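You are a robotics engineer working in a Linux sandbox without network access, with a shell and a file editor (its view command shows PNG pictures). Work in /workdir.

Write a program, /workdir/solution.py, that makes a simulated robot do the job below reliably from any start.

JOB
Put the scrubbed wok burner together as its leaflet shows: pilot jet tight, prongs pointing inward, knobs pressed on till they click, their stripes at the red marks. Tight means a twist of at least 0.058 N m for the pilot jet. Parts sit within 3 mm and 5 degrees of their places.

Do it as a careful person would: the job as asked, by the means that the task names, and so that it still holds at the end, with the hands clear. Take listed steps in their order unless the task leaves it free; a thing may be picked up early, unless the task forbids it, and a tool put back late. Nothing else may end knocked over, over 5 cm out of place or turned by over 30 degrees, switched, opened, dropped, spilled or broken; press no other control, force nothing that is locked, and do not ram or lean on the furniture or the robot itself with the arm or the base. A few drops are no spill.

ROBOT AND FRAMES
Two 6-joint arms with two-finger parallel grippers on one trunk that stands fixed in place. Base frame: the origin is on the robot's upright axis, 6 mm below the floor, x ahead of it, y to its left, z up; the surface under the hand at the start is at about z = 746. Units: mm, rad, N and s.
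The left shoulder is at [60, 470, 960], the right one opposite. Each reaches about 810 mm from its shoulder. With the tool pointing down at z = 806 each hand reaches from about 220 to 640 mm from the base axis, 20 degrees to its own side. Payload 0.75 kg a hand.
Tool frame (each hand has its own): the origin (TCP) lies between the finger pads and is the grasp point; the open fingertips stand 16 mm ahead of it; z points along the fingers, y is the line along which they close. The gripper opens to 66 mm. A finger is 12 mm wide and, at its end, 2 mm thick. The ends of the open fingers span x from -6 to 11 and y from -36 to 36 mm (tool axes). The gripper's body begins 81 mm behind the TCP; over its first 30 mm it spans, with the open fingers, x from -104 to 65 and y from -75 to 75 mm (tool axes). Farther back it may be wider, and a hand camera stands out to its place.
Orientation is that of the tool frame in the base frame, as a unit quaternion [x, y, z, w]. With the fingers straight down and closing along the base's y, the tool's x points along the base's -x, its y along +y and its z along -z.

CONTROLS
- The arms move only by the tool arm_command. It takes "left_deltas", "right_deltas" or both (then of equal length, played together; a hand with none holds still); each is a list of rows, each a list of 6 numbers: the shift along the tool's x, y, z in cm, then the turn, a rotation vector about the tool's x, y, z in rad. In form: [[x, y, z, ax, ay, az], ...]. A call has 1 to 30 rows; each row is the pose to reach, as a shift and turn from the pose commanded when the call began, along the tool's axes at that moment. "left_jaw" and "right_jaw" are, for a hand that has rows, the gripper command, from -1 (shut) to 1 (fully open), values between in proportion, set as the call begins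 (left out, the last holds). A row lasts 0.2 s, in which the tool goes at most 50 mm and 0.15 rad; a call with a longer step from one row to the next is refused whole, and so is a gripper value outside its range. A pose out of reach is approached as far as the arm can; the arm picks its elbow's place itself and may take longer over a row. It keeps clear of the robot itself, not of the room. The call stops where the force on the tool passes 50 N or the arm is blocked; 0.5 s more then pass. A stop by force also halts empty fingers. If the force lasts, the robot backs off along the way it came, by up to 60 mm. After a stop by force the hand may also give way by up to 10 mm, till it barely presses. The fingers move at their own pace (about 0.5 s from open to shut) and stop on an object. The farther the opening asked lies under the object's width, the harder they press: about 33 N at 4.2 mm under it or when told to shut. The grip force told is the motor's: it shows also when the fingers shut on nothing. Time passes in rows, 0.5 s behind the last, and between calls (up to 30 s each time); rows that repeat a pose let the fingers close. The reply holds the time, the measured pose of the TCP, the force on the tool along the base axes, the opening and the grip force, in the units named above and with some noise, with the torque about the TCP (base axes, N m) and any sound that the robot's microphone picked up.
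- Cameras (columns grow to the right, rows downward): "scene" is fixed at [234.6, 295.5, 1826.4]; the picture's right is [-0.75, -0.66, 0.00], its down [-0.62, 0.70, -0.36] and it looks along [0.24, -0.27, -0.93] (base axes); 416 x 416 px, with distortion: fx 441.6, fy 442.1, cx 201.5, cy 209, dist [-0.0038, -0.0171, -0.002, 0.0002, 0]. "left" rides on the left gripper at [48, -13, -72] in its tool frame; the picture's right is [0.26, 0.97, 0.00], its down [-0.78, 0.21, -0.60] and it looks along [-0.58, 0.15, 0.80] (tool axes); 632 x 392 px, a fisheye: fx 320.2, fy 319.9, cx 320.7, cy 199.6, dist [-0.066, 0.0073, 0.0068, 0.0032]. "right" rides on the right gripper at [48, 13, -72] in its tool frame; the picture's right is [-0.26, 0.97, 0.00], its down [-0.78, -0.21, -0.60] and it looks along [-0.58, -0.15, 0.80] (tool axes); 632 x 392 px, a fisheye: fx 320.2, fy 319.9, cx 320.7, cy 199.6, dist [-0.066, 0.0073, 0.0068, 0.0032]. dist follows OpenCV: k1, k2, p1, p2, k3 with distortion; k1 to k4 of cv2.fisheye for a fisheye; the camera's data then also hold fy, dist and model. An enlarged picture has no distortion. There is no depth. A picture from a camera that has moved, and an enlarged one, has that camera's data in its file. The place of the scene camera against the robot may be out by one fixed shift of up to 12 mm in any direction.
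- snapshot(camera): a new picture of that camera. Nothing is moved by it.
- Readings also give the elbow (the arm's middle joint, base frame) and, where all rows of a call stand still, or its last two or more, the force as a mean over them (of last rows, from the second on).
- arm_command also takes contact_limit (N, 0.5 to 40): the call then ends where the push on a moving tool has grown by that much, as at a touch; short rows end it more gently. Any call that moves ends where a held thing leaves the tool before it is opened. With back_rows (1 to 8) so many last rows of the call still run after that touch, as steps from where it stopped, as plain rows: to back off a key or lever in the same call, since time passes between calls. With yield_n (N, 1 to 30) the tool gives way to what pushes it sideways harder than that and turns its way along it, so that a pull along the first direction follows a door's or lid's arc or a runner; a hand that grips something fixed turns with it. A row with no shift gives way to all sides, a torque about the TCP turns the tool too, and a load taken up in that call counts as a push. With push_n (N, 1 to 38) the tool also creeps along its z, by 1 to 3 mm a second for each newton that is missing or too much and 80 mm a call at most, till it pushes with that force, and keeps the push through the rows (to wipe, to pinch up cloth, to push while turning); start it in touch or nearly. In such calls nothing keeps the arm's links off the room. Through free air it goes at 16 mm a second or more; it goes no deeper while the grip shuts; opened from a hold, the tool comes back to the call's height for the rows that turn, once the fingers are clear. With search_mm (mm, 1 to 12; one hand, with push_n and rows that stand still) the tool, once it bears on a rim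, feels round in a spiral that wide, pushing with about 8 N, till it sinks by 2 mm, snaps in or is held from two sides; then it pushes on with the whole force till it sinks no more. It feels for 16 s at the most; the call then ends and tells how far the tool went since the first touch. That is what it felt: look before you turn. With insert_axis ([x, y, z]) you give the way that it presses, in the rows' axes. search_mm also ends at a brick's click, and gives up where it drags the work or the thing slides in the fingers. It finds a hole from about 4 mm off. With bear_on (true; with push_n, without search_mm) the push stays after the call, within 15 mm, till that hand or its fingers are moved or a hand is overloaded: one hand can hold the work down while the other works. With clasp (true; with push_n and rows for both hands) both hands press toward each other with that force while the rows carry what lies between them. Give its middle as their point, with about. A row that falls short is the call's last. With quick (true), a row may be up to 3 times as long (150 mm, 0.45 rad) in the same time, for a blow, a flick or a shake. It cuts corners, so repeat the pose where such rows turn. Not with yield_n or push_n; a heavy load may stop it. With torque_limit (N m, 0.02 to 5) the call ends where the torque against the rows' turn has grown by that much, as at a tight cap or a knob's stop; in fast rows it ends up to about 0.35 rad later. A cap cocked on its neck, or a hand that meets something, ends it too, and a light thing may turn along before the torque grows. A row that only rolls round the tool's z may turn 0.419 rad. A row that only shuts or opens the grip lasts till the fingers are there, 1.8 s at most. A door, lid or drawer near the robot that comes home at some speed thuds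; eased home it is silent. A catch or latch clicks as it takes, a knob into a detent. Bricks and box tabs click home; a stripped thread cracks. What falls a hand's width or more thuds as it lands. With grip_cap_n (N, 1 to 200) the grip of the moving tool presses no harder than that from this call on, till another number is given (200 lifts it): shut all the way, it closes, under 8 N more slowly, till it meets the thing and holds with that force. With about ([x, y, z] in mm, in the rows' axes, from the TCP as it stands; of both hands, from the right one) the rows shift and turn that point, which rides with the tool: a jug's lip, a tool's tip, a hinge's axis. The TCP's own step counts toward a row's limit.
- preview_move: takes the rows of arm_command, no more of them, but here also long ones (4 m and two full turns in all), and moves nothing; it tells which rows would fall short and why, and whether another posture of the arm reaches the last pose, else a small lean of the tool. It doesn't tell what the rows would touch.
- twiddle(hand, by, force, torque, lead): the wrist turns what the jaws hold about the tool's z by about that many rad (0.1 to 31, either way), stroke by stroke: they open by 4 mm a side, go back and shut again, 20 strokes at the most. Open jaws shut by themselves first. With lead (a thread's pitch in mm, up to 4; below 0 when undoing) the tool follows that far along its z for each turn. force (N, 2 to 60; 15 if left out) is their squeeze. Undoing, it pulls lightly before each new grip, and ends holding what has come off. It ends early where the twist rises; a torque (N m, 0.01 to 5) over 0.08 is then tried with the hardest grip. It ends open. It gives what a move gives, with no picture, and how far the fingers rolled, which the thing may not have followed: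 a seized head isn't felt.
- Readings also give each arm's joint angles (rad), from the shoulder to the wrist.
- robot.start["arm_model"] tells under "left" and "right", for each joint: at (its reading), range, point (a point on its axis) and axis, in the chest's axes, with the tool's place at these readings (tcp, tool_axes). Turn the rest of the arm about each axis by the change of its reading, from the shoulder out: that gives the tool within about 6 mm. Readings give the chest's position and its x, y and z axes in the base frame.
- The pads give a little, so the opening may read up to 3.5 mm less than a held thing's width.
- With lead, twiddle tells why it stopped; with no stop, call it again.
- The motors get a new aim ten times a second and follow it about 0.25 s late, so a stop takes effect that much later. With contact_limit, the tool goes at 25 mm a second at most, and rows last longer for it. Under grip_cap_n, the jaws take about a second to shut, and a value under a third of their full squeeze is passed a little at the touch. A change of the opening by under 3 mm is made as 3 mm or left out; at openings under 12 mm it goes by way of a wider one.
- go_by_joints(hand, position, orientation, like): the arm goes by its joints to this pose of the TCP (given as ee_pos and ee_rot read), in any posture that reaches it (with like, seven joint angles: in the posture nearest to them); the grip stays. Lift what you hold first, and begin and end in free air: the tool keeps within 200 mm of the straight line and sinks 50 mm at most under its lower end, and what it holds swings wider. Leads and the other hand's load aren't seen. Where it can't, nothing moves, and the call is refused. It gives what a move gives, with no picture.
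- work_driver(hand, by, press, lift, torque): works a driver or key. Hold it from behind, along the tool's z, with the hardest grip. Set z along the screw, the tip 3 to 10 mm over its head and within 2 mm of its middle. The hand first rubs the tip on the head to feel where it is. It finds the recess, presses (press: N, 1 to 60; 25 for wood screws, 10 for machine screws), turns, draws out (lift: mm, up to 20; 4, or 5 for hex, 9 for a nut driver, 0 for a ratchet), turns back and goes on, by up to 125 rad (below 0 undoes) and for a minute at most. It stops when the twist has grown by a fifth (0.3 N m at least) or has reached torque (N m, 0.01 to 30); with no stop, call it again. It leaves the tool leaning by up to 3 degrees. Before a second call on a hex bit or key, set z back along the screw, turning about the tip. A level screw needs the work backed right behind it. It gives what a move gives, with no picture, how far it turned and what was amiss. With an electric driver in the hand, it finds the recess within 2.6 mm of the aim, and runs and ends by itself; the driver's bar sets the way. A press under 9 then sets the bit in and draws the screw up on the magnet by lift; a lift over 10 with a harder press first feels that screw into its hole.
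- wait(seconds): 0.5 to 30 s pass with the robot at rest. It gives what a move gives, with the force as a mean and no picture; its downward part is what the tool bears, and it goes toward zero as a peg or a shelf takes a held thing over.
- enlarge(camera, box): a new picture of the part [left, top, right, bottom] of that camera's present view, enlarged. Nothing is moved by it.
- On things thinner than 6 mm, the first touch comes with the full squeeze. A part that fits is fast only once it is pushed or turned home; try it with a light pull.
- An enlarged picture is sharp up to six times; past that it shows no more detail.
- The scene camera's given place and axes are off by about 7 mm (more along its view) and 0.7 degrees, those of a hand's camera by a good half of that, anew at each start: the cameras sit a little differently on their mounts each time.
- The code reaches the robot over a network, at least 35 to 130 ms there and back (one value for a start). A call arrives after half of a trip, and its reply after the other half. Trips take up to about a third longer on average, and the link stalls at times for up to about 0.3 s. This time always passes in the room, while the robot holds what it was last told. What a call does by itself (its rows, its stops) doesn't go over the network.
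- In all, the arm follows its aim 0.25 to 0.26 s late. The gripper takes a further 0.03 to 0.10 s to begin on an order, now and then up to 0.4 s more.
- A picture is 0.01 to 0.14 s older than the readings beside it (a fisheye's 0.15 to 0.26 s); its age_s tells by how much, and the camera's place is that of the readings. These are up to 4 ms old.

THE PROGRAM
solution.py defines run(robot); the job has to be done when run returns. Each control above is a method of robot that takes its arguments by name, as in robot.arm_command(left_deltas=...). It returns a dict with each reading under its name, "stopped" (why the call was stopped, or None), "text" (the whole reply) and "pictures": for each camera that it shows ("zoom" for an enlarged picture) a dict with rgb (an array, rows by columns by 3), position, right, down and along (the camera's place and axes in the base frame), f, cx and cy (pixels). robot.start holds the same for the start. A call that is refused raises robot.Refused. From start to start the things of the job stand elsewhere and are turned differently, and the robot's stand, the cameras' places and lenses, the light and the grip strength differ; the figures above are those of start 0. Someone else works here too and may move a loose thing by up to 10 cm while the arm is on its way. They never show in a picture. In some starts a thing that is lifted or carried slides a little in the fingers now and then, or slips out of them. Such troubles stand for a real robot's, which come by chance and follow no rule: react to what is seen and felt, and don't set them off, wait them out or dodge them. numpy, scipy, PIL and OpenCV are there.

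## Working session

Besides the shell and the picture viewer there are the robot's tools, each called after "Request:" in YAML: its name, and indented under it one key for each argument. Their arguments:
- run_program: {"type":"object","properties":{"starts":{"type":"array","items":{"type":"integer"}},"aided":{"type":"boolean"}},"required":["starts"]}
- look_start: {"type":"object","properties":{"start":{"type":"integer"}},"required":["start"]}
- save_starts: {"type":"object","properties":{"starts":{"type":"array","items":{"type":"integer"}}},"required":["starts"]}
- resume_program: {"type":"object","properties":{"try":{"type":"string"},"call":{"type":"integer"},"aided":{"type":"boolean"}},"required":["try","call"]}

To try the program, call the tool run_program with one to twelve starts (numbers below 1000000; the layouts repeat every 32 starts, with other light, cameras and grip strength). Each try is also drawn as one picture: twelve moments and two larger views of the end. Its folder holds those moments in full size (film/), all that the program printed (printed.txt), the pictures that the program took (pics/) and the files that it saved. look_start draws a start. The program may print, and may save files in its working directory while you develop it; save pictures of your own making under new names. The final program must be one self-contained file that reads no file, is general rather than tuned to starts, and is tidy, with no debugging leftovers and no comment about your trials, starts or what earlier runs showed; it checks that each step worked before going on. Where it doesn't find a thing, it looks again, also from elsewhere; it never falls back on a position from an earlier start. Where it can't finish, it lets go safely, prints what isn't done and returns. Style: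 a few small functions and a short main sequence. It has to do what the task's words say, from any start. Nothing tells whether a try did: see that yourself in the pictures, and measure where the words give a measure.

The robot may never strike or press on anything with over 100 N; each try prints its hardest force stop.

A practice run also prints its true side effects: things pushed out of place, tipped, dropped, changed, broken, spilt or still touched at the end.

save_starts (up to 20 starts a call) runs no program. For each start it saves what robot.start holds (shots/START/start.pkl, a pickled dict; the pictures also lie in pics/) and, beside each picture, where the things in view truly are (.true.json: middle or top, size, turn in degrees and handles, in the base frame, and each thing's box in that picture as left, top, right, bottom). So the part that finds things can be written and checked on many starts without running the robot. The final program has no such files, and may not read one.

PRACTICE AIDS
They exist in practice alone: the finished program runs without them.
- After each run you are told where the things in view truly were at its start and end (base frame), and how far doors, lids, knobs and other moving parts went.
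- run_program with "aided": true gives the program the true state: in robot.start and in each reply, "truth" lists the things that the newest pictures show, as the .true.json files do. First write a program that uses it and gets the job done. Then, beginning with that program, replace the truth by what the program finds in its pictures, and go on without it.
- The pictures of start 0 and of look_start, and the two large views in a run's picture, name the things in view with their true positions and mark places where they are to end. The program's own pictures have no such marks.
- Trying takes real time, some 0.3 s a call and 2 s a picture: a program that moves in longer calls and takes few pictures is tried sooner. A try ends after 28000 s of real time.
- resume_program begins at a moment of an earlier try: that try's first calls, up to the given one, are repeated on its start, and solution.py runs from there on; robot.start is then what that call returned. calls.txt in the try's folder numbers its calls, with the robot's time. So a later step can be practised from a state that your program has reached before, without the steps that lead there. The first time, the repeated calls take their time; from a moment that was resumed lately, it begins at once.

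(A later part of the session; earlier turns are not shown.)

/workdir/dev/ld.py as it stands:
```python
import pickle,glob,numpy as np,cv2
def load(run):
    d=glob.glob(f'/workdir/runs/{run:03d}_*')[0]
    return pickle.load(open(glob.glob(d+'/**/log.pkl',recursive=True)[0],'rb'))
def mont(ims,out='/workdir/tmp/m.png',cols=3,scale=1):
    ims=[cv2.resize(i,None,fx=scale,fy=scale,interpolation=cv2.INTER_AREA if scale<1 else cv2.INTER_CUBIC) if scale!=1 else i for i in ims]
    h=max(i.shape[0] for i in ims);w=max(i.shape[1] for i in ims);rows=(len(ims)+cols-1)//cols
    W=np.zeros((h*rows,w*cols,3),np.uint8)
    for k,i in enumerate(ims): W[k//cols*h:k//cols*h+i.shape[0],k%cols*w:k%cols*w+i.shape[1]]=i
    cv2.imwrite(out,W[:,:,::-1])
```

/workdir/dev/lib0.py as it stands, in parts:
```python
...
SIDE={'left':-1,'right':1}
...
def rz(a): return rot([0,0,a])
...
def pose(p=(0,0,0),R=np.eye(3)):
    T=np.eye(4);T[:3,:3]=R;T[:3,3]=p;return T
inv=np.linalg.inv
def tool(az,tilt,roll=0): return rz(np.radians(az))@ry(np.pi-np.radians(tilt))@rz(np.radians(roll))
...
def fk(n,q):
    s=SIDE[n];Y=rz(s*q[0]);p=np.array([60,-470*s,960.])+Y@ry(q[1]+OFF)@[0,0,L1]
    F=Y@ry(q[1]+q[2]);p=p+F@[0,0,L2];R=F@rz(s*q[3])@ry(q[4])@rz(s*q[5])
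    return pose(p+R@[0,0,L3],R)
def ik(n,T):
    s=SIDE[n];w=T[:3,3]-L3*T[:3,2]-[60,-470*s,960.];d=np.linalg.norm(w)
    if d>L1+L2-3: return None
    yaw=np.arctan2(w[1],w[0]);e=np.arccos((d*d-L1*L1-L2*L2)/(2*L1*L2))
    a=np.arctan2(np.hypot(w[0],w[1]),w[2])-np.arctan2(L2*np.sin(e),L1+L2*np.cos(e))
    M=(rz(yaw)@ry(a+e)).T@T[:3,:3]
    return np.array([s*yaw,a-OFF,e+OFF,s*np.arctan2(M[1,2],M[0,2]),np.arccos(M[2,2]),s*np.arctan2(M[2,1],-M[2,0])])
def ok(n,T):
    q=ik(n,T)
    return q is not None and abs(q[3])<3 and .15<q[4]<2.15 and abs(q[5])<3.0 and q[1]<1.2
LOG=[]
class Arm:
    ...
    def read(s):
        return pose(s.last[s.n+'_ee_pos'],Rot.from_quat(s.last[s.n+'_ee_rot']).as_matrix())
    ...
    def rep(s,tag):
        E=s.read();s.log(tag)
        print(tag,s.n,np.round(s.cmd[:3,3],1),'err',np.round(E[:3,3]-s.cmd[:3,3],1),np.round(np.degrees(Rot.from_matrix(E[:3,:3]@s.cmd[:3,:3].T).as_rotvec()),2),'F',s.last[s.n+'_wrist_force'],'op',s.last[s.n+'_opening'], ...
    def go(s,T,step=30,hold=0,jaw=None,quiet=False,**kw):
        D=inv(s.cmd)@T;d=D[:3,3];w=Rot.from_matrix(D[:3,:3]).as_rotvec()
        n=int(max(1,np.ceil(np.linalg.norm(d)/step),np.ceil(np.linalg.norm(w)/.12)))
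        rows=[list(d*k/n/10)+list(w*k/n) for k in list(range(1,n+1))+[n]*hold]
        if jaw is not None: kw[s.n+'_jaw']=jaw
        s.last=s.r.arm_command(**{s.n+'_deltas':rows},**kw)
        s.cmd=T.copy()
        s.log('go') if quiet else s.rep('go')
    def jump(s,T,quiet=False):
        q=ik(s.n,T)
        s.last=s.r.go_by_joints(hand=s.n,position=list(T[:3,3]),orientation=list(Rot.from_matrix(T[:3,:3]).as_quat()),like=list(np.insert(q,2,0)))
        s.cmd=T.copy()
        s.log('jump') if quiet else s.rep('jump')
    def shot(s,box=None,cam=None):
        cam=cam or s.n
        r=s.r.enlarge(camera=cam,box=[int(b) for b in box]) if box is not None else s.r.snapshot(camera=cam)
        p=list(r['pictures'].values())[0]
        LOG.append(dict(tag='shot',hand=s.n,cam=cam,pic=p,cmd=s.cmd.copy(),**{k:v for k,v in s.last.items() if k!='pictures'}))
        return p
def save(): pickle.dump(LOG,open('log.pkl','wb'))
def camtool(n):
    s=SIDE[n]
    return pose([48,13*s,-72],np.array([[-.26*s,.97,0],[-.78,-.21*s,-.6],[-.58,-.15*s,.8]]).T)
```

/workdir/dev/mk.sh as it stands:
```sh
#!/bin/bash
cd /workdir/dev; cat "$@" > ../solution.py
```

View /workdir/tmp/m.png

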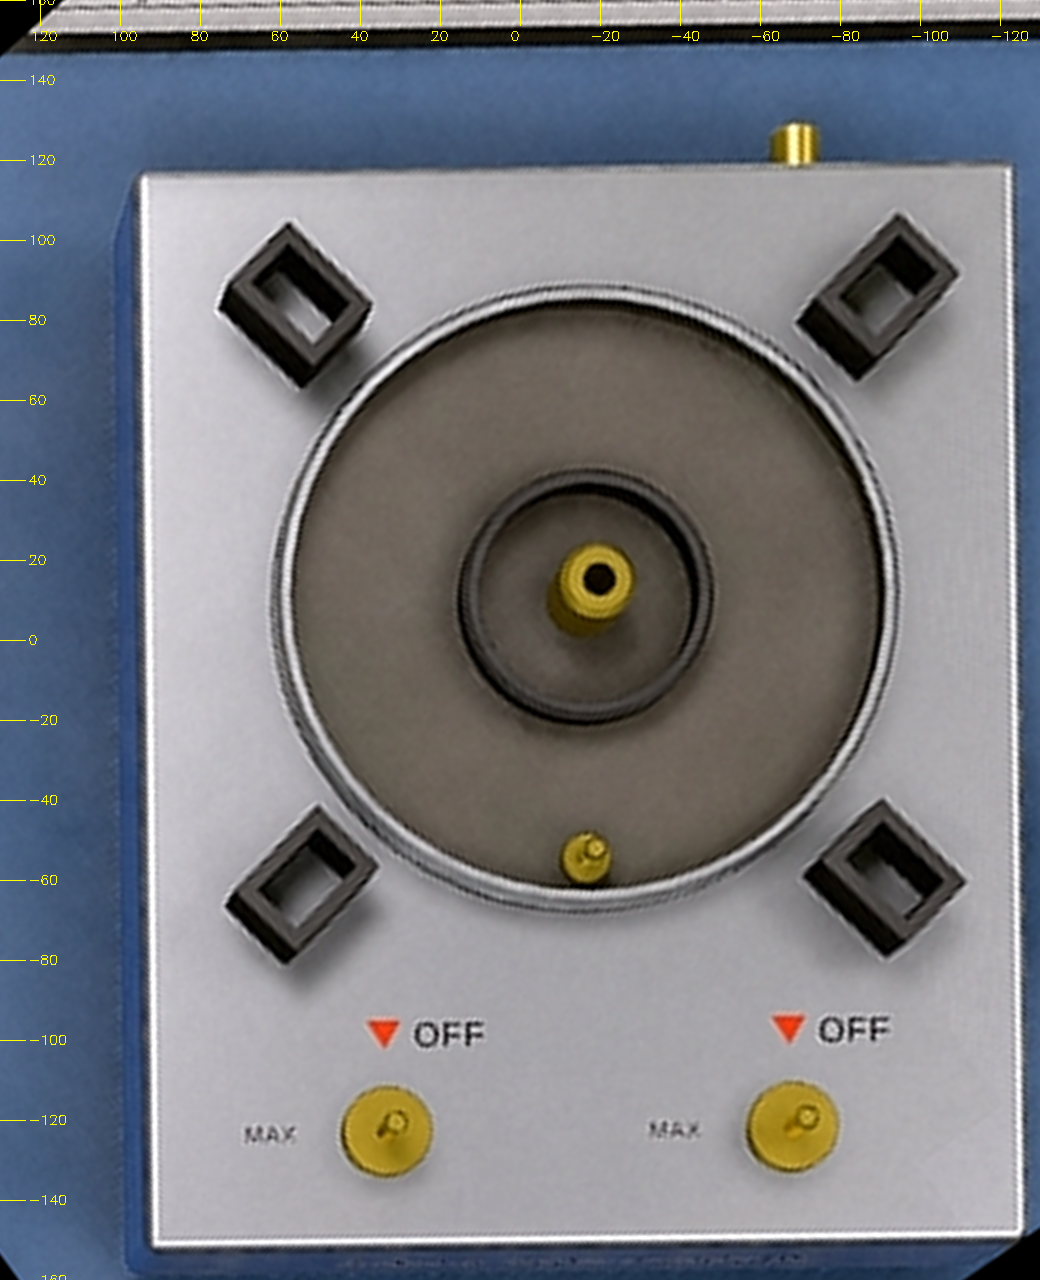

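```bash
cd /workdir/dev; cat > e3.py <<'E'
def run(robot):
    try: main(robot)
    finally: save()
def fpx(c,p):
    d=np.array(p)-c['position'];x,y,z=d@c['right'],d@c['down'],d@c['along'];r=np.hypot(x,y);t=np.arctan2(r,z);k=c['dist']
    t=t*(1+k[0]*t**2+k[1]*t**4+k[2]*t**6+k[3]*t**8)
    return c['cx']+c['f']*t*x/r,c['cy']+c['fy']*t*y/r
def main(robot):
    np.set_printoptions(suppress=True,linewidth=200)
    T={t['name']:t for t in robot.start['truth']}
    L=Arm(robot,'left');R=Arm(robot,'right')
    home={A.n:pose([250,-400*SIDE[A.n],1000],tool(0,0)) for A in (L,R)}
    for A in (L,R): A.jump(home[A.n],quiet=True)
    for A in (L,R):
        A.jump(pose([300,-250*SIDE[A.n],880],tool(0,-25)),quiet=True)
        for j in (1,.4,-.2,-1,1):
            A.go(A.cmd,jaw=j,hold=4,quiet=True);A.shot();A.shot([130,10,510,390]);A.shot([200,60,440,300]);LOG[-1]['what']='finger'
        A.jump(home[A.n],quiet=True)
    b=pose(T['wok burner body']['centre'],rz(np.radians(T['wok burner body']['yaw']+90)))@pose([18,0,2])
    at=lambda *p:(b@[*p,1])[:3]
    def view(A,name,p,size,views):
        for az,tilt,roll,dist in views:
            Rm=tool(az,tilt,roll);C=pose(R=Rm)@camtool(A.n)
            d=C[:3,:3]@[0,-.17,1];d/=np.linalg.norm(d)
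            G=pose(np.array(p)-d*dist-C[:3,3],Rm);H=G.copy();H[2,3]=max(930,G[2,3])
            if not ok(A.n,G) or not ok(A.n,H): print('no',name,az,tilt);continue
            A.jump(H,quiet=True);A.go(pose([0,0,15])@G,quiet=True,hold=1)
            c=A.shot();u,v=fpx(c,p);h=max(55,320*size/2/dist+30)
            A.shot([max(u-h,0),max(v-h,0),u+h,v+h]);LOG[-1]['what']=name
            A.go(H,quiet=True)
    V=lambda az,d:[(az,32,0,d+25),(az+40,10,0,d),(az+5,25,160,d)]
    view(R,'stud',at(-65,0,8),25,V(30,150))
    view(R,'main',at(0,0,12),66,V(45,165))
    view(R,'shaft',at(-132,-50,8),30,V(10,150))
    view(R,'socket',at(-74,-74,10),45,V(20,150))
    for n,s in [('inner burner',50),('flame crown',50),('burner ring',110),('flame ring',110),('pilot jet',45),('gas knob',45)]:
        view(R,n,T[n]['centre'],s,V(20,175 if s>100 else 155))
    R.jump(home['right'],quiet=True)
    view(L,'wind guard',T['wind guard']['centre'],165,[(-10,10,0,260),(-20,25,160,220)])
    view(L,'wok prong',T['wok prong']['centre'],95,[(-5,30,0,230),(60,15,0,220),(85,20,0,240),(-10,25,160,190)])
    L.jump(pose([400,60,950],tool(-40,60,90)),quiet=True)
    R.jump(pose([400,-110,950],tool(60,55,0)),quiet=True)
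    for r in (90,45,0,-45,-90):
        L.go(pose([400,60,950],tool(-40,60,r)),quiet=True,hold=2);R.shot();R.shot([130,10,510,390]);LOG[-1]['what']='other'
        c=R.shot(cam='scene');d=(L.cmd@[0,0,-60,1])[:3]-c['position'];u,v=c['cx']+c['f']*d@c['right']/(d@c['along']),c['cy']+c['f']*d@c['down']/(d@c['along'])
        R.shot([u-65,v-65,u+65,v+65],'scene');LOG[-1]['what']='other'
E
./mk.sh lib0.py e3.py
```

```text
(no output)
```

Request:
run_program:
  starts: [1]
  aided: true

```text
start 1: the program ran to its end; ended at 173 s after 204 calls; force stops 0; side effects: none; picture: runs/008_start1/film.png
truly, at the start (base frame, mm): inner burner middle [506.0, -155.0, 777.0], turned -92.0 degrees; flame crown middle [651.0, -164.0, 769.0], turned 26.0 degrees; burner ring middle [656.0, -299.0, 774.0], turned 84.0 degrees; flame ring middle [512.0, -280.0, 765.0], turned -92.0 degrees; wind guard middle [586.0, 264.0, 780.0], turned 170.0 degrees; wok prong middle [448.0, 347.0, 798.0], turned -92.0 degrees; wok prong middle [446.0, 295.0, 798.0], turned -92.0 degrees; wok prong middle [445.0, 243.0, 798.0], turned -92.0 degrees; wok prong middle [443.0, 191.0, 798.0], turned -92.0 degrees; pilot jet middle [396.0, -173.0, 765.0], turned 48.0 degrees; gas knob middle [405.0, -238.0, 772.0], turned -106.0 degrees; gas knob middle [342.0, -279.0, 760.0], turned 120.0 degrees; wok burner body middle [548.0, 9.0, 789.0], turned -92.0 degrees; burner board middle [555.0, 9.0, 758.0], turned -92.0 degrees
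truly, at the end (base frame, mm): inner burner middle [506.0, -155.0, 777.0], turned -92.0 degrees; flame crown middle [651.0, -164.0, 769.0], turned 26.0 degrees; burner ring middle [656.0, -299.0, 774.0], turned 84.0 degrees; flame ring middle [512.0, -280.0, 765.0], turned -92.0 degrees; wind guard middle [586.0, 264.0, 780.0], turned 170.0 degrees; wok prong middle [448.0, 347.0, 798.0], turned -92.0 degrees; wok prong middle [446.0, 295.0, 798.0], turned -92.0 degrees; wok prong middle [445.0, 243.0, 798.0], turned -92.0 degrees; wok prong middle [443.0, 191.0, 798.0], turned -92.0 degrees; pilot jet middle [396.0, -173.0, 765.0], turned 48.0 degrees; gas knob middle [405.0, -238.0, 772.0], turned -106.0 degrees; gas knob middle [342.0, -279.0, 760.0], turned 120.0 degrees; wok burner body middle [548.0, 9.0, 789.0], turned -92.0 degrees; burner board middle [555.0, 9.0, 758.0], turned -92.0 degrees
no stud 70 10
no stud 35 25
no main 85 10
no main 50 25
no socket 25 25
no inner burner 25 25
no flame crown 60 10
no flame ring 20 32
no gas knob 25 25
no wok prong 85 20
```

```bash
cd /workdir/dev; python3 -c "
from ld import *
L=load(8);S=[l for l in L if l['tag']=='shot']
W=[(i,s) for i,s in enumerate(S) if 'what' in s]
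print([(i,s['what']) for i,s in W])
g=lambda im:(255*(im/255.)**.6).astype('u1')
mont([g(s['pic']['rgb']) for i,s in W if s['what'] in('stud','main','shaft','socket','inner burner','flame crown')][:12],cols=4,scale=.62)
mont([g(s['pic']['rgb']) for i,s in W if s['what'] in('burner ring','flame ring','pilot jet','gas knob','wok prong')][:15],out='/workdir/tmp/m2.png',cols=4,scale=.62)
"
```

```text
[(2, 'finger'), (5, 'finger'), (8, 'finger'), (11, 'finger'), (14, 'finger'), (17, 'finger'), (20, 'finger'), (23, 'finger'), (26, 'finger'), (29, 'finger'), (31, 'stud'), (33, 'main'), (35, 'shaft'), (37, 'shaft'), (39, 'shaft'), (41, 'socket'), (43, 'socket'), (45, 'inner burner'), (47, 'inner burner'), (49, 'flame crown'), (51, 'flame crown'), (53, 'burner ring'), (55, 'burner ring'), (57, 'burner ring'), (59, 'flame ring'), (61, 'flame ring'), (63, 'pilot jet'), (65, 'pilot jet'), (67, 'pilot jet'), (69, 'gas knob'), (71, 'gas knob'), (73, 'wind guard'), (75, 'wind guard'), (77, 'wok prong'), (79, 'wok prong'), (81, 'wok prong'), (83, 'other'), (85, 'other'), (87, 'other'), (89, 'other'), (91, 'other'), (93, 'other'), (95, 'other'), (97, 'other'), (99, 'other'), (101, 'other')]
```

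View /workdir/tmp/m.png

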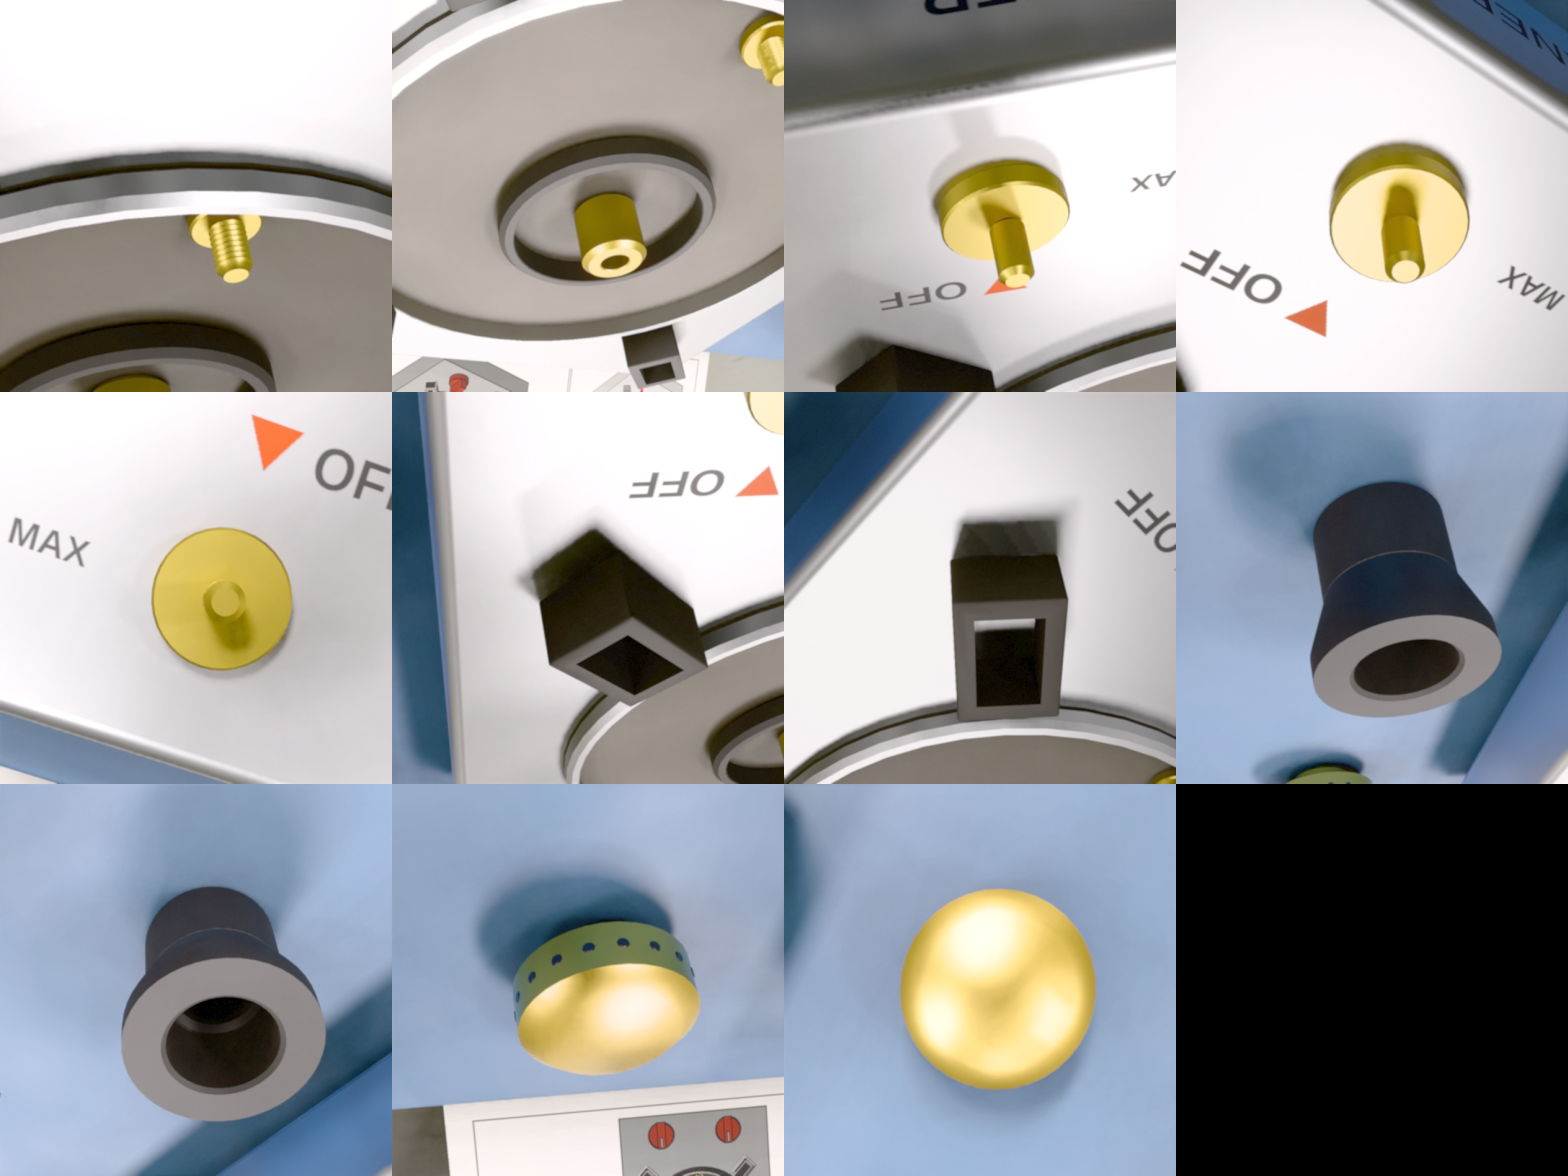

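View /workdir/tmp/m2.png

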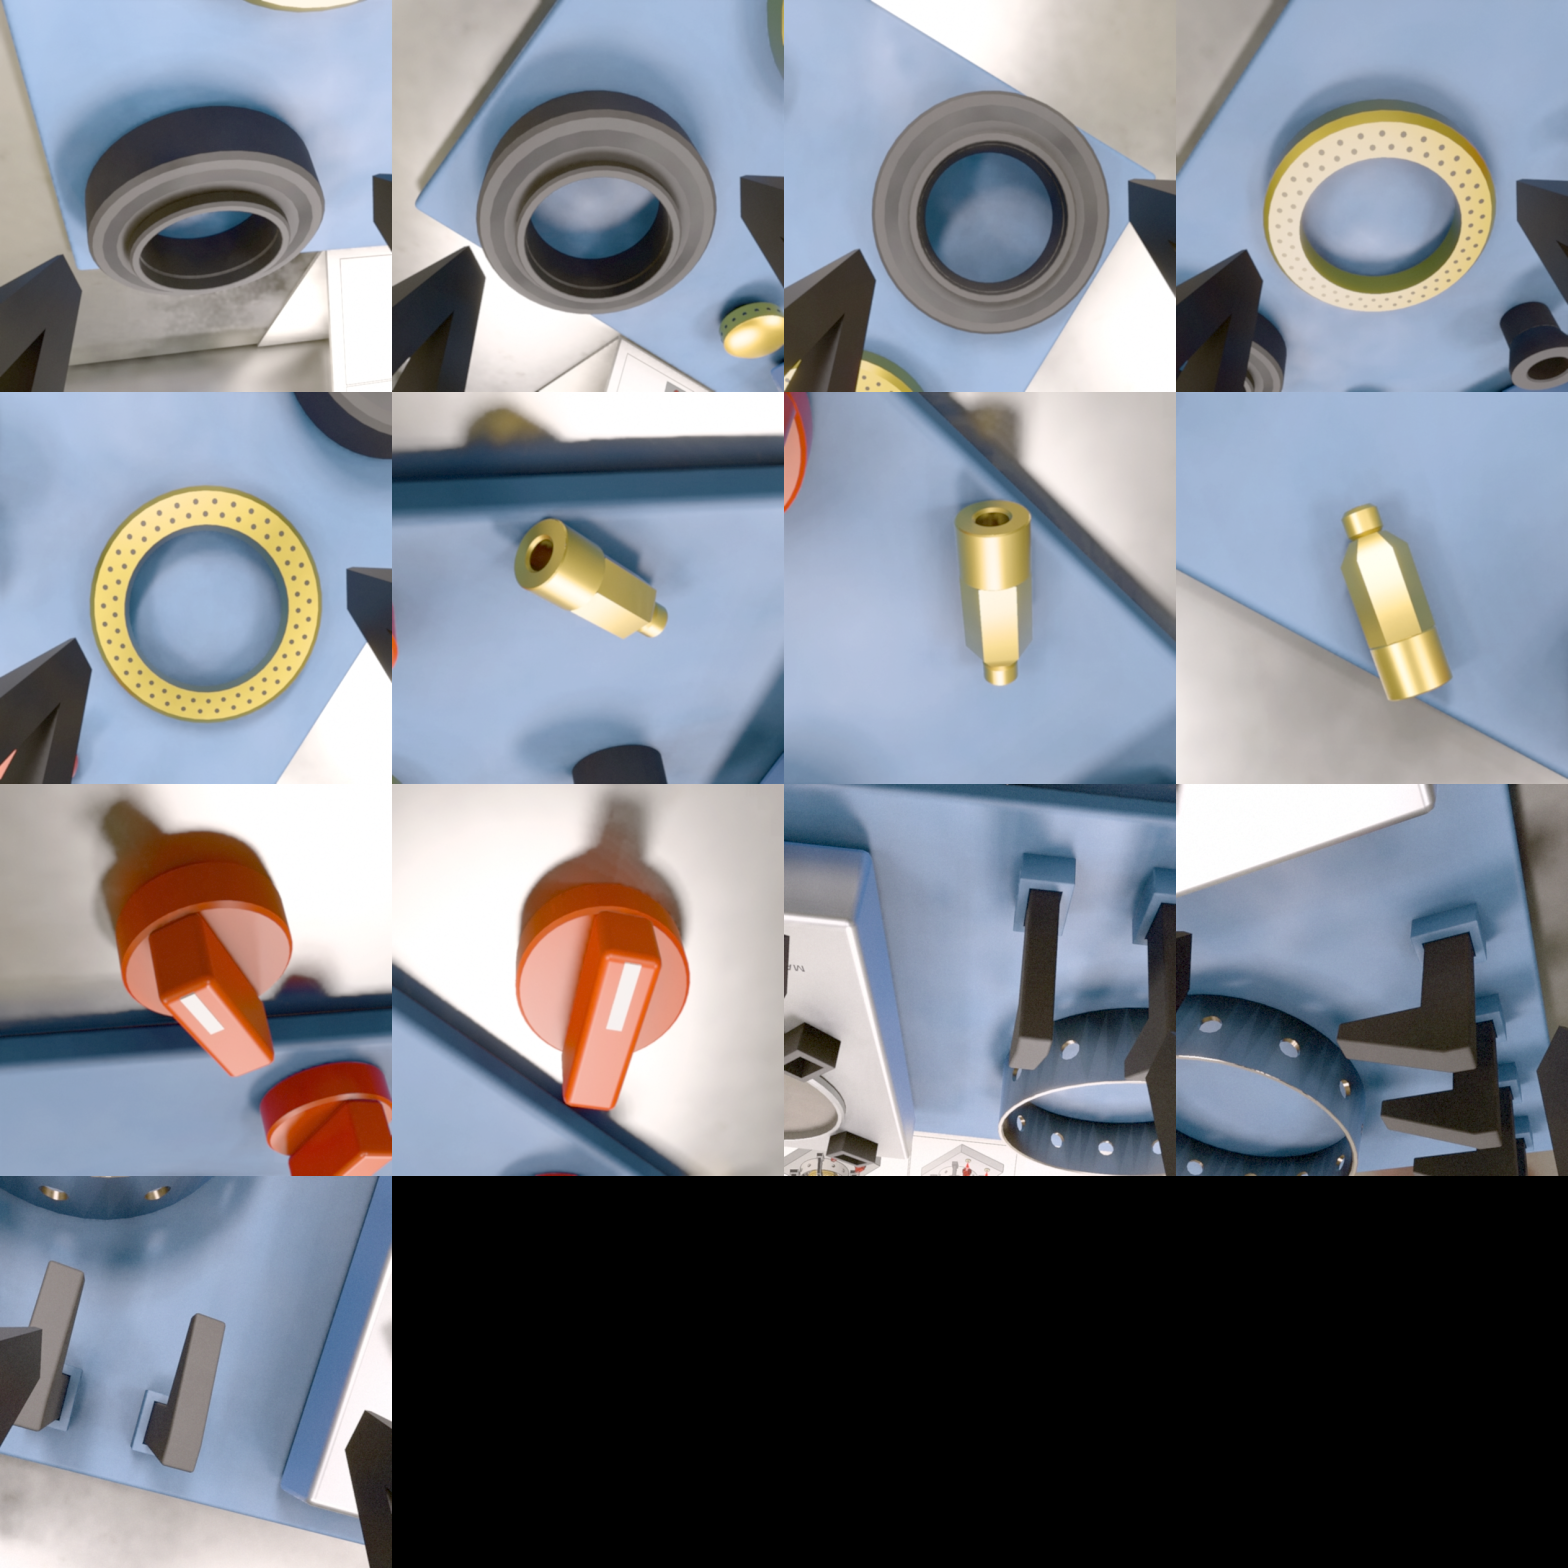

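```bash
cd /workdir/dev; python3 -c "
from ld import *
L=load(8);S=[l for l in L if l['tag']=='shot']
g=lambda im:(255*(im/255.)**.55).astype('u1')
print([(S[i]['right_opening']) for i in (16,19,22,25)])
mont([g(S[i]['pic']['rgb']) for i in (16,19,25,83,91,99)]+[cv2.resize(g(S[i]['pic']['rgb']),(632,632)) for i in (85,93,101)],cols=3,scale=.75)
"
```

```text
[66.0, 45.9, 26.0, 0.0]
```

View /workdir/tmp/m.png

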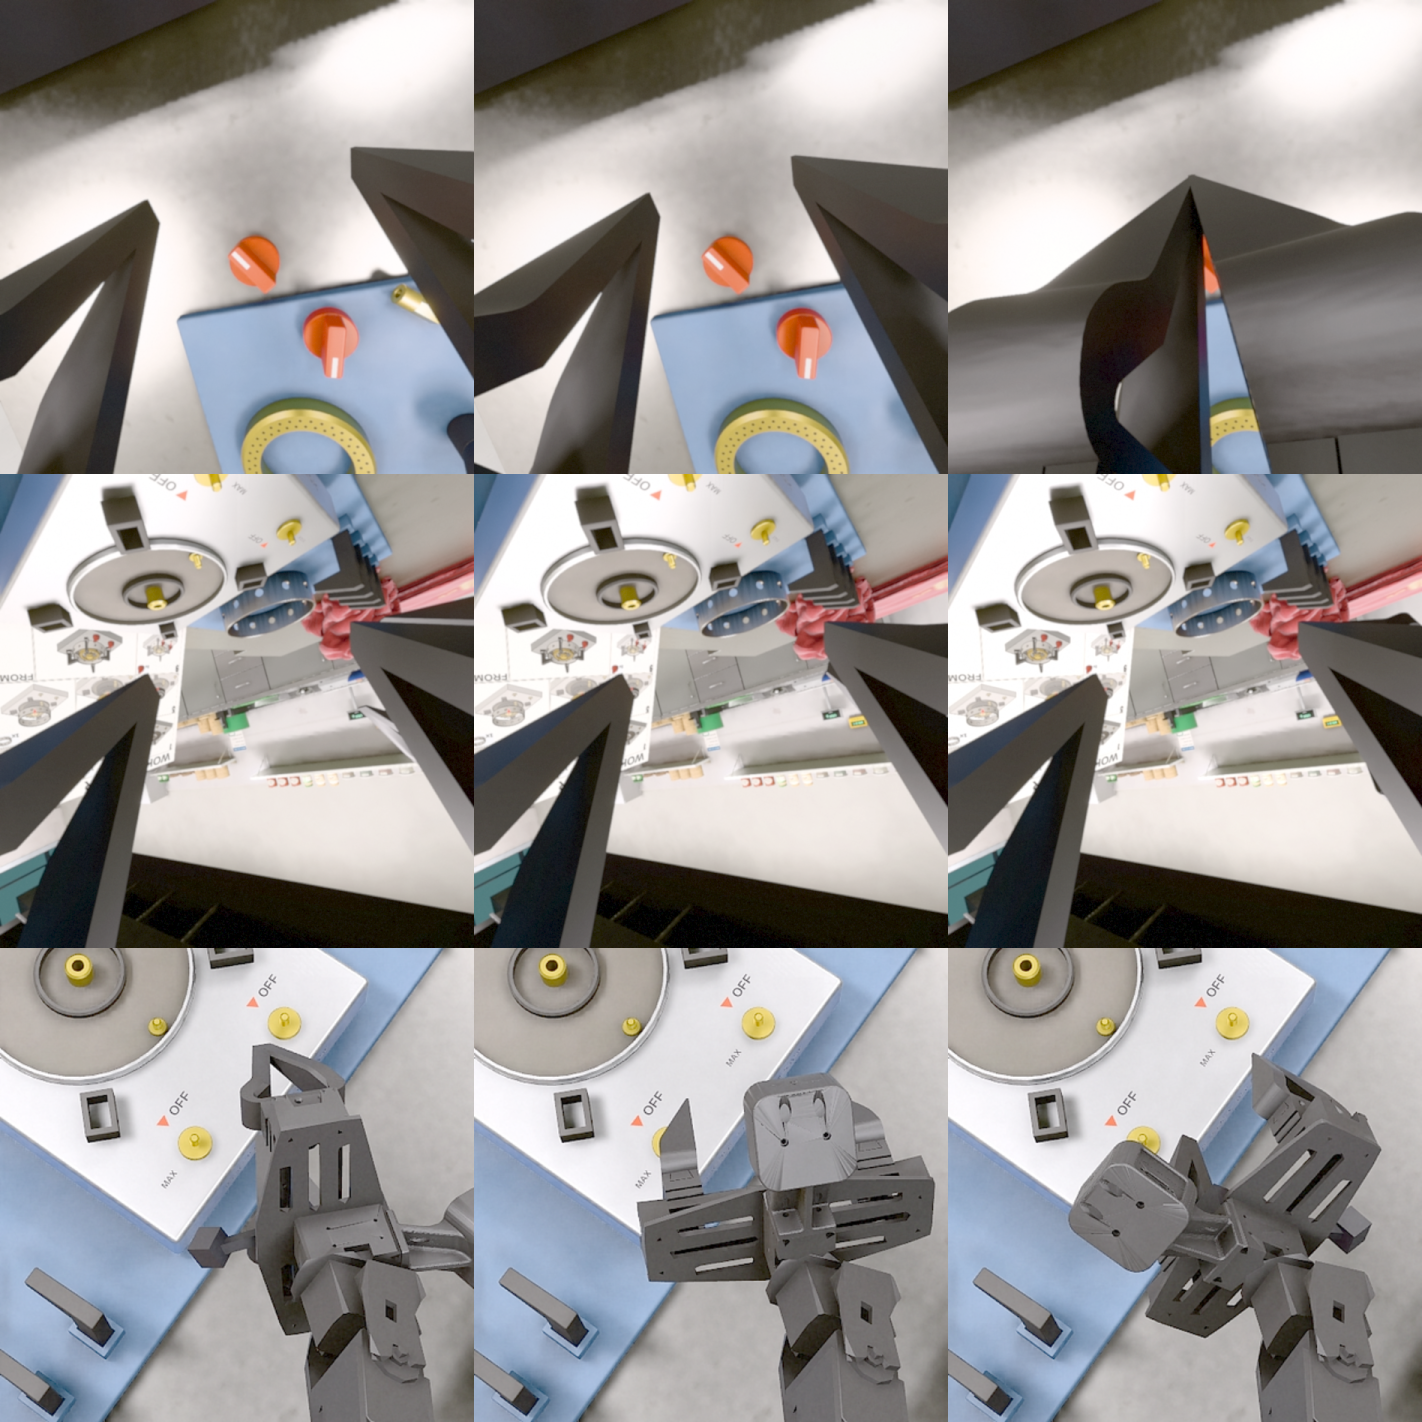

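```bash
cd /workdir/dev
cat > e4.py <<'E'
def run(robot):
    try: main(robot)
    finally: save()
def main(robot):
    np.set_printoptions(suppress=True,linewidth=200)
    L=Arm(robot,'left');R=Arm(robot,'right')
    R.jump(pose([250,-400,1000],tool(0,0)),quiet=True)
    c=R.shot(cam='scene')
    P=c['position']+c['along']*640
    print(P)
    a=c['along'];z=np.array([.6,-.6,0]);z-=a*(z@a);z/=np.linalg.norm(z)
    for name,x in (('alongx',-a),('alongy',np.cross(a,z)),('along-y',-np.cross(a,z))):
        Rm=np.array([x,np.cross(z,x),z]).T
        G=pose(P+z*60,Rm);print(ik('left',G))
        L.jump(G);L.go(G,hold=3)
        for p,h in (([0,0,-70],115),([0,0,-25],50),([0,33,0],35)):
            d=(L.read()@[*p,1])[:3]-c['position'];u,v=c['cx']+c['f']*d@c['right']/(d@c['along']),c['cy']+c['f']*d@c['down']/(d@c['along'])
            L.shot([u-h,v-h,u+h,v+h],'scene');LOG[-1]['what']=name
    L.jump(pose([400,100,1000],tool(-90,90,0)))
    R.jump(pose([400,-100,1000],tool(90,90,0)))
    for y in (-60,-30,-10,10,30,50,70,90,110):
        R.go(pose([400,y,1000],tool(90,90,90)))
        if R.last['stopped'] or 'short' in R.last['text']: print(R.last['text'][-400:])
        if y in(-60,30): R.shot()
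    R.shot();R.shot(cam='scene')
    R.go(pose([400,-100,1000],tool(90,90,90)))
E
./mk.sh lib0.py e4.py
```

```text
(no output)
```

Request:
run_program:
  starts: [1]

```text
start 1: the program crashed; ended at 2 s after 3 calls; force stops 0; side effects: none; picture: runs/009_start1/film.png
truly, at the start (base frame, mm): inner burner middle [506.0, -155.0, 777.0], turned -92.0 degrees; flame crown middle [651.0, -164.0, 769.0], turned 26.0 degrees; burner ring middle [656.0, -299.0, 774.0], turned 84.0 degrees; flame ring middle [512.0, -280.0, 765.0], turned -92.0 degrees; wind guard middle [586.0, 264.0, 780.0], turned 170.0 degrees; wok prong middle [448.0, 347.0, 798.0], turned -92.0 degrees; wok prong middle [446.0, 295.0, 798.0], turned -92.0 degrees; wok prong middle [445.0, 243.0, 798.0], turned -92.0 degrees; wok prong middle [443.0, 191.0, 798.0], turned -92.0 degrees; pilot jet middle [396.0, -173.0, 765.0], turned 48.0 degrees; gas knob middle [405.0, -238.0, 772.0], turned -106.0 degrees; gas knob middle [342.0, -279.0, 760.0], turned 120.0 degrees; wok burner body middle [548.0, 9.0, 789.0], turned -92.0 degrees; burner board middle [555.0, 9.0, 758.0], turned -92.0 degrees
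truly, at the end (base frame, mm): inner burner middle [506.0, -155.0, 777.0], turned -92.0 degrees; flame crown middle [651.0, -164.0, 769.0], turned 26.0 degrees; burner ring middle [656.0, -299.0, 774.0], turned 84.0 degrees; flame ring middle [512.0, -280.0, 765.0], turned -92.0 degrees; wind guard middle [586.0, 264.0, 780.0], turned 170.0 degrees; wok prong middle [448.0, 347.0, 798.0], turned -92.0 degrees; wok prong middle [446.0, 295.0, 798.0], turned -92.0 degrees; wok prong middle [445.0, 243.0, 798.0], turned -92.0 degrees; wok prong middle [443.0, 191.0, 798.0], turned -92.0 degrees; pilot jet middle [396.0, -173.0, 765.0], turned 48.0 degrees; gas knob middle [405.0, -238.0, 772.0], turned -106.0 degrees; gas knob middle [342.0, -279.0, 760.0], turned 120.0 degrees; wok burner body middle [548.0, 9.0, 789.0], turned -92.0 degrees; burner board middle [555.0, 9.0, 758.0], turned -92.0 degrees
[ 366.384   75.872 1198.112]
[ 0.96332403  0.09449509  1.82600215 -2.85132574  0.72736572 -0.2143637 ]
Traceback (most recent call last):
  File "solution.py", line 61, in run
    try: main(robot)
         ~~~~^^^^^^^
  File "solution.py", line 74, in main
    L.jump(G);L.go(G,hold=3)
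    ~~~~~~^^^
  File "solution.py", line 47, in jump
    s.last=s.r.go_by_joints(hand=s.n,position=list(T[:3,3]),orientation=list(Rot.from_matrix(T[:3,:3]).as_quat()),like=list(np.insert(q,2,0)))
           ~~~~~~~~~~~~~~~~^^^^^^^^^^^^^^^^^^^^^^^^^^^^^^^^^^^^^^^^^^^^^^^^^^^^^^^^^^^^^^^^^^^^^^^^^^^^^^^^^^^^^^^^^^^^^^^^^^^^^^^^^^^^^^^^^^^
Refused: it found no way there; nothing moved
```

```bash
cd /workdir/dev; python3 - <<'E'
s=open('lib0.py').read()
s=s.replace("    def shot(s,","""    def joint(s,T):
        a,b=ik(s.n,s.cmd),ik(s.n,T);n=int(np.abs(b-a).sum()/.1)+1
        Ts=[fk(s.n,a+(b-a)*k/n) for k in range(1,n+1)]
        for i in range(0,n,30):
            Ds=[inv(s.cmd)@X for X in Ts[i:i+30]]
            s.last=s.r.arm_command(**{s.n+'_deltas':[list(D[:3,3]/10)+list(Rot.from_matrix(D[:3,:3]).as_rotvec()) for D in Ds]});s.cmd=Ts[i:i+30][-1]
        s.rep('joint')
    def shot(s,""")
open('lib0.py','w').write(s)
s=open('e4.py').read()
s=s.replace("L.jump(G);L.go","L.joint(G);L.go").replace("L.jump(pose([400,100","L.joint(pose([400,100").replace("R.jump(pose([400,-100,1000],tool(90,90,0)))","R.joint(pose([400,-100,1000],tool(90,90,90)))")
s=s.replace("z=np.array([.6,-.6,0])","z=np.array([.6,-.6,-.4])").replace("z-=a*(z@a);z/=np.linalg.norm(z)","z/=np.linalg.norm(z);z-=a*(z@a);z/=np.linalg.norm(z)").replace("*640","*560").replace("(('alongx',-a)","(('alongx',a)")
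open('e4.py','w').write(s)
E
python3 - <<'E'
import sys;sys.path.insert(0,'/workdir/dev')
from lib0 import *
import json
c=json.load(open('/workdir/runs/009_start1/pics/000_scene.json'));a=np.array(c['along']);P=np.array(c['position'])+a*560
z=np.array([.6,-.6,0]);z-=a*(z@a);z/=np.linalg.norm(z)
for x in (a,np.cross(a,z),-np.cross(a,z)):
    print(ik('left',pose(P+z*60,np.array([x,np.cross(z,x),z]).T)))
print(ik('left',pose([400,100,1000],tool(-90,90,0))),ik('right',pose([400,-100,1000],tool(90,90,90))),ik('right',pose([400,110,1000],tool(90,90,90))))
E
```

```text
[ 0.96214505 -0.05225348  1.74862355 -2.74762509  0.51546149  2.80013025]
[ 0.96214505 -0.05225348  1.74862355 -2.74762509  0.51546149 -1.91228418]
[ 0.96214505 -0.05225348  1.74862355 -2.74762509  0.51546149  1.22930847]
[ 0.46411809  0.3925593   1.97355045  1.91410291  1.2520552  -2.42182471] [ 0.46411809  0.3925593   1.97355045  1.91410291  1.2520552  -0.85102838] [ 0.84115813  0.73585254  1.32840342  2.05790567  0.85464401 -0.67889847]
```

```bash
cd /workdir/dev; python3 - <<'E'
s=open('e4.py').read()
s=s.replace("z=np.array([.6,-.6,-.4])","z=np.array([-.75,-.66,0])").replace("*560","*620").replace("L.joint(pose([400,100,1000],tool(-90,90,0)))","L.joint(pose([400,100,1000],tool(-90,70,0)))").replace("tool(90,90,90)","tool(90,70,0)")
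open('e4.py','w').write(s)
E
python3 - <<'E'
import sys;sys.path.insert(0,'/workdir/dev')
from lib0 import *
import json
c=json.load(open('/workdir/runs/009_start1/pics/000_scene.json'));a=np.array(c['along']);P=np.array(c['position'])+a*620
z=np.array([-.75,-.66,0]);z-=a*(z@a);z/=np.linalg.norm(z)
for x in (a,np.cross(a,z),-np.cross(a,z)):
    print(ik('left',pose(P+z*60,np.array([x,np.cross(z,x),z]).T)))
print(ik('left',pose([400,100,1000],tool(-90,70,0))),ik('right',pose([400,-100,1000],tool(90,70,0))),ik('right',pose([400,110,1000],tool(90,70,0))))
E
./mk.sh lib0.py e4.py
```

```text
[ 0.62946871  0.54465459  0.94116966  1.63420664  1.80132823 -1.82867892]
[ 0.62946871  0.54465459  0.94116966  1.63420664  1.80132823 -0.25788379]
[0.62946871 0.54465459 0.94116966 1.63420664 1.80132823 2.88370886]
[ 0.49205266  0.26239366  1.89408603  1.52299675  0.97760193 -2.05337072] [ 0.49205266  0.26239366  1.89408603  1.52299675  0.97760193 -2.05337072] [ 0.8566321   0.66796123  1.20761584  1.38894588  0.67616276 -1.62747904]
```

Request:
run_program:
  starts: [1]
  aided: true

```text
start 1: the program ran to its end; ended at 68 s after 38 calls; force stops 0; side effects: none; picture: runs/010_start1/film.png
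truly, at the start (base frame, mm): inner burner middle [506.0, -155.0, 777.0], turned -92.0 degrees; flame crown middle [651.0, -164.0, 769.0], turned 26.0 degrees; burner ring middle [656.0, -299.0, 774.0], turned 84.0 degrees; flame ring middle [512.0, -280.0, 765.0], turned -92.0 degrees; wind guard middle [586.0, 264.0, 780.0], turned 170.0 degrees; wok prong middle [448.0, 347.0, 798.0], turned -92.0 degrees; wok prong middle [446.0, 295.0, 798.0], turned -92.0 degrees; wok prong middle [445.0, 243.0, 798.0], turned -92.0 degrees; wok prong middle [443.0, 191.0, 798.0], turned -92.0 degrees; pilot jet middle [396.0, -173.0, 765.0], turned 48.0 degrees; gas knob middle [405.0, -238.0, 772.0], turned -106.0 degrees; gas knob middle [342.0, -279.0, 760.0], turned 120.0 degrees; wok burner body middle [548.0, 9.0, 789.0], turned -92.0 degrees; burner board middle [555.0, 9.0, 758.0], turned -92.0 degrees
truly, at the end (base frame, mm): inner burner middle [506.0, -155.0, 777.0], turned -92.0 degrees; flame crown middle [651.0, -164.0, 769.0], turned 26.0 degrees; burner ring middle [656.0, -299.0, 774.0], turned 84.0 degrees; flame ring middle [512.0, -280.0, 765.0], turned -92.0 degrees; wind guard middle [586.0, 264.0, 780.0], turned 170.0 degrees; wok prong middle [448.0, 347.0, 798.0], turned -92.0 degrees; wok prong middle [446.0, 295.0, 798.0], turned -92.0 degrees; wok prong middle [445.0, 243.0, 798.0], turned -92.0 degrees; wok prong middle [443.0, 191.0, 798.0], turned -92.0 degrees; pilot jet middle [396.0, -173.0, 765.0], turned 48.0 degrees; gas knob middle [405.0, -238.0, 772.0], turned -106.0 degrees; gas knob middle [342.0, -279.0, 760.0], turned 120.0 degrees; wok burner body middle [548.0, 9.0, 789.0], turned -92.0 degrees; burner board middle [555.0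, 9.0, 758.0], turned -92.0 degrees
[ 362.472   81.676 1216.846]
[ 0.62946871  0.54465459  0.94116966  1.63420664  1.80132823 -1.82867892]
joint left [ 316.9   42.8 1219.4] err [-0.3  0.7  0.3] [ 0.15 -0.08  0.28] F [-1.8, 0.2, -0.2] op 66.0 
go left [ 316.9   42.8 1219.4] err [-0.3  0.8  0.6] [ 0.11 -0.01  0.3 ] F [-1.8, 0.2, -0.9] op 66.0 
[ 0.62946871  0.54465459  0.94116966  1.63420664  1.80132823 -0.25788379]
joint left [ 316.9   42.8 1219.4] err [-0.3  1.1  1.3] [-0.02  0.05 -0.12] F [-3.4, 2.3, -1.3] op 66.0 
go left [ 316.9   42.8 1219.4] err [-0.3  1.1  1.3] [-0.06 -0.01 -0.04] F [-1.9, 1.6, -0.7] op 66.0 
[0.62946871 0.54465459 0.94116966 1.63420664 1.80132823 2.88370886]
joint left [ 316.9   42.8 1219.4] err [-0.1  0.8  0.9] [-0.3  -0.08  0.09] F [-1.1, 1.8, -2.1] op 66.0 
go left [ 316.9   42.8 1219.4] err [-0.1  0.8  0.9] [-0.12  0.09 -0.02] F [-3.6, 1.9, -1.4] op 66.0 
joint left [ 400.  100. 1000.] err [ 0.5 -2.  -3.5] [-0.12  0.94 -0.36] F [2.9, -2.1, -1.4] op 66.0 
joint right [ 400. -100. 1000.] err [-3.  -2.5 -7.5] [-1.09  1.17  0.03] F [-2.2, -1.5, 0.2] op 66.0 
go right [ 400.  -60. 1000.] err [-4.1 -2.2 -8.8] [-1.14  0.48  0.44] F [-2.5, -2.8, 0.1] op 66.0 
go right [ 400.  -30. 1000.] err [-4.7 -1.6 -8.5] [-1.14  0.48  0.44] F [-2.5, -1.4, 0.1] op 66.0 
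go right [ 400.  -10. 1000.] err [-3.3 -2.2 -8.7] [-1.09  0.62  0.24] F [-2.2, -1.9, 0.0] op 66.0 
go right [ 400.   10. 1000.] err [-3.1 -1.6 -8.9] [-0.87  0.76  0.33] F [-2.8, -2.7, 0.5] op 66.0 
go right [ 400.   30. 1000.] err [-3.2 -1.6 -9.1] [-0.91  0.8   0.27] F [-2.8, -2.6, 0.0] op 66.0 
go right [ 400.   50. 1000.] err [ -2.9  -2.1 -10.2] [-0.91  0.94  0.36] F [-2.4, -2.8, -0.6] op 66.0 
go right [ 400.   70. 1000.] err [ -2.7  -2.8 -10.7] [-0.98  0.87  0.31] F [-2.2, -3.0, 0.7] op 66.0 
go right [ 400.   90. 1000.] err [  4.8  -7.1 -11.6] [-1.09  0.96 -0.52] F [-1.9, -3.8, 0.5] op 66.0 
go right [ 400.  110. 1000.] err [ 12.1 -11.7 -12.4] [-1.09  0.93 -1.33] F [-2.2, -6.1, 1.1] op 66.0 
go right [ 400. -100. 1000.] err [  2.1   1.  -14.3] [-1.09  1.58 -0.28] F [2.7, 1.6, -1.5] op 66.0
```

```bash
cd /workdir/dev; cat > rect2.py <<'E'
from ld import *
from lib0 import *
L=load(10);S=[l for l in L if l['tag']=='shot']
W=[s for s in S if 'what' in s]
def rect(s,ax,off,rng,sc,step):
    T=pose(s['left_ee_pos'],Rot.from_quat(s['left_ee_rot']).as_matrix());c=s['pic']
    (a0,a1),(z0,z1)=rng
    A,Z=np.meshgrid(np.arange(a0,a1,1/sc),np.arange(z1,z0,-1/sc))
    P=np.stack([A,0*A+off,Z] if ax=='x' else [0*A+off,A,Z],-1)@T[:3,:3].T+T[:3,3]-c['position']
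    d=P@c['along'];u=c['cx']+c['f']*(P@c['right'])/d;v=c['cy']+c['f']*(P@c['down'])/d
    I=cv2.remap((255*(c['rgb']/255.)**.55).astype('u1'),u.astype('f4'),v.astype('f4'),cv2.INTER_CUBIC)
    for a in range(a0,a1,step):
        for z in range(z1,z0,-step): cv2.circle(I,(int((a-a0)*sc),int((z1-z)*sc)),1,(255,0,0),-1)
        cv2.putText(I,str(a),(int((a-a0)*sc),12),0,.35,(0,0,255))
    for z in range(z1,z0,-step): cv2.putText(I,str(z),(0,int((z1-z)*sc)),0,.35,(0,0,255))
    return I
mont([rect(W[0],'y',0,((-120,120),(-200,40)),2.3,20),rect(W[3],'x',0,((-140,100),(-200,40)),2.3,20),rect(W[6],'x',0,((-140,100),(-200,40)),2.3,20),
rect(W[1],'y',0,((-70,70),(-100,40)),3.95,10),rect(W[4],'x',33,((-70,70),(-100,40)),3.95,10),rect(W[7],'x',-33,((-70,70),(-100,40)),3.95,10)],cols=3)
E
python3 rect2.py
```

```text
(no output)
```

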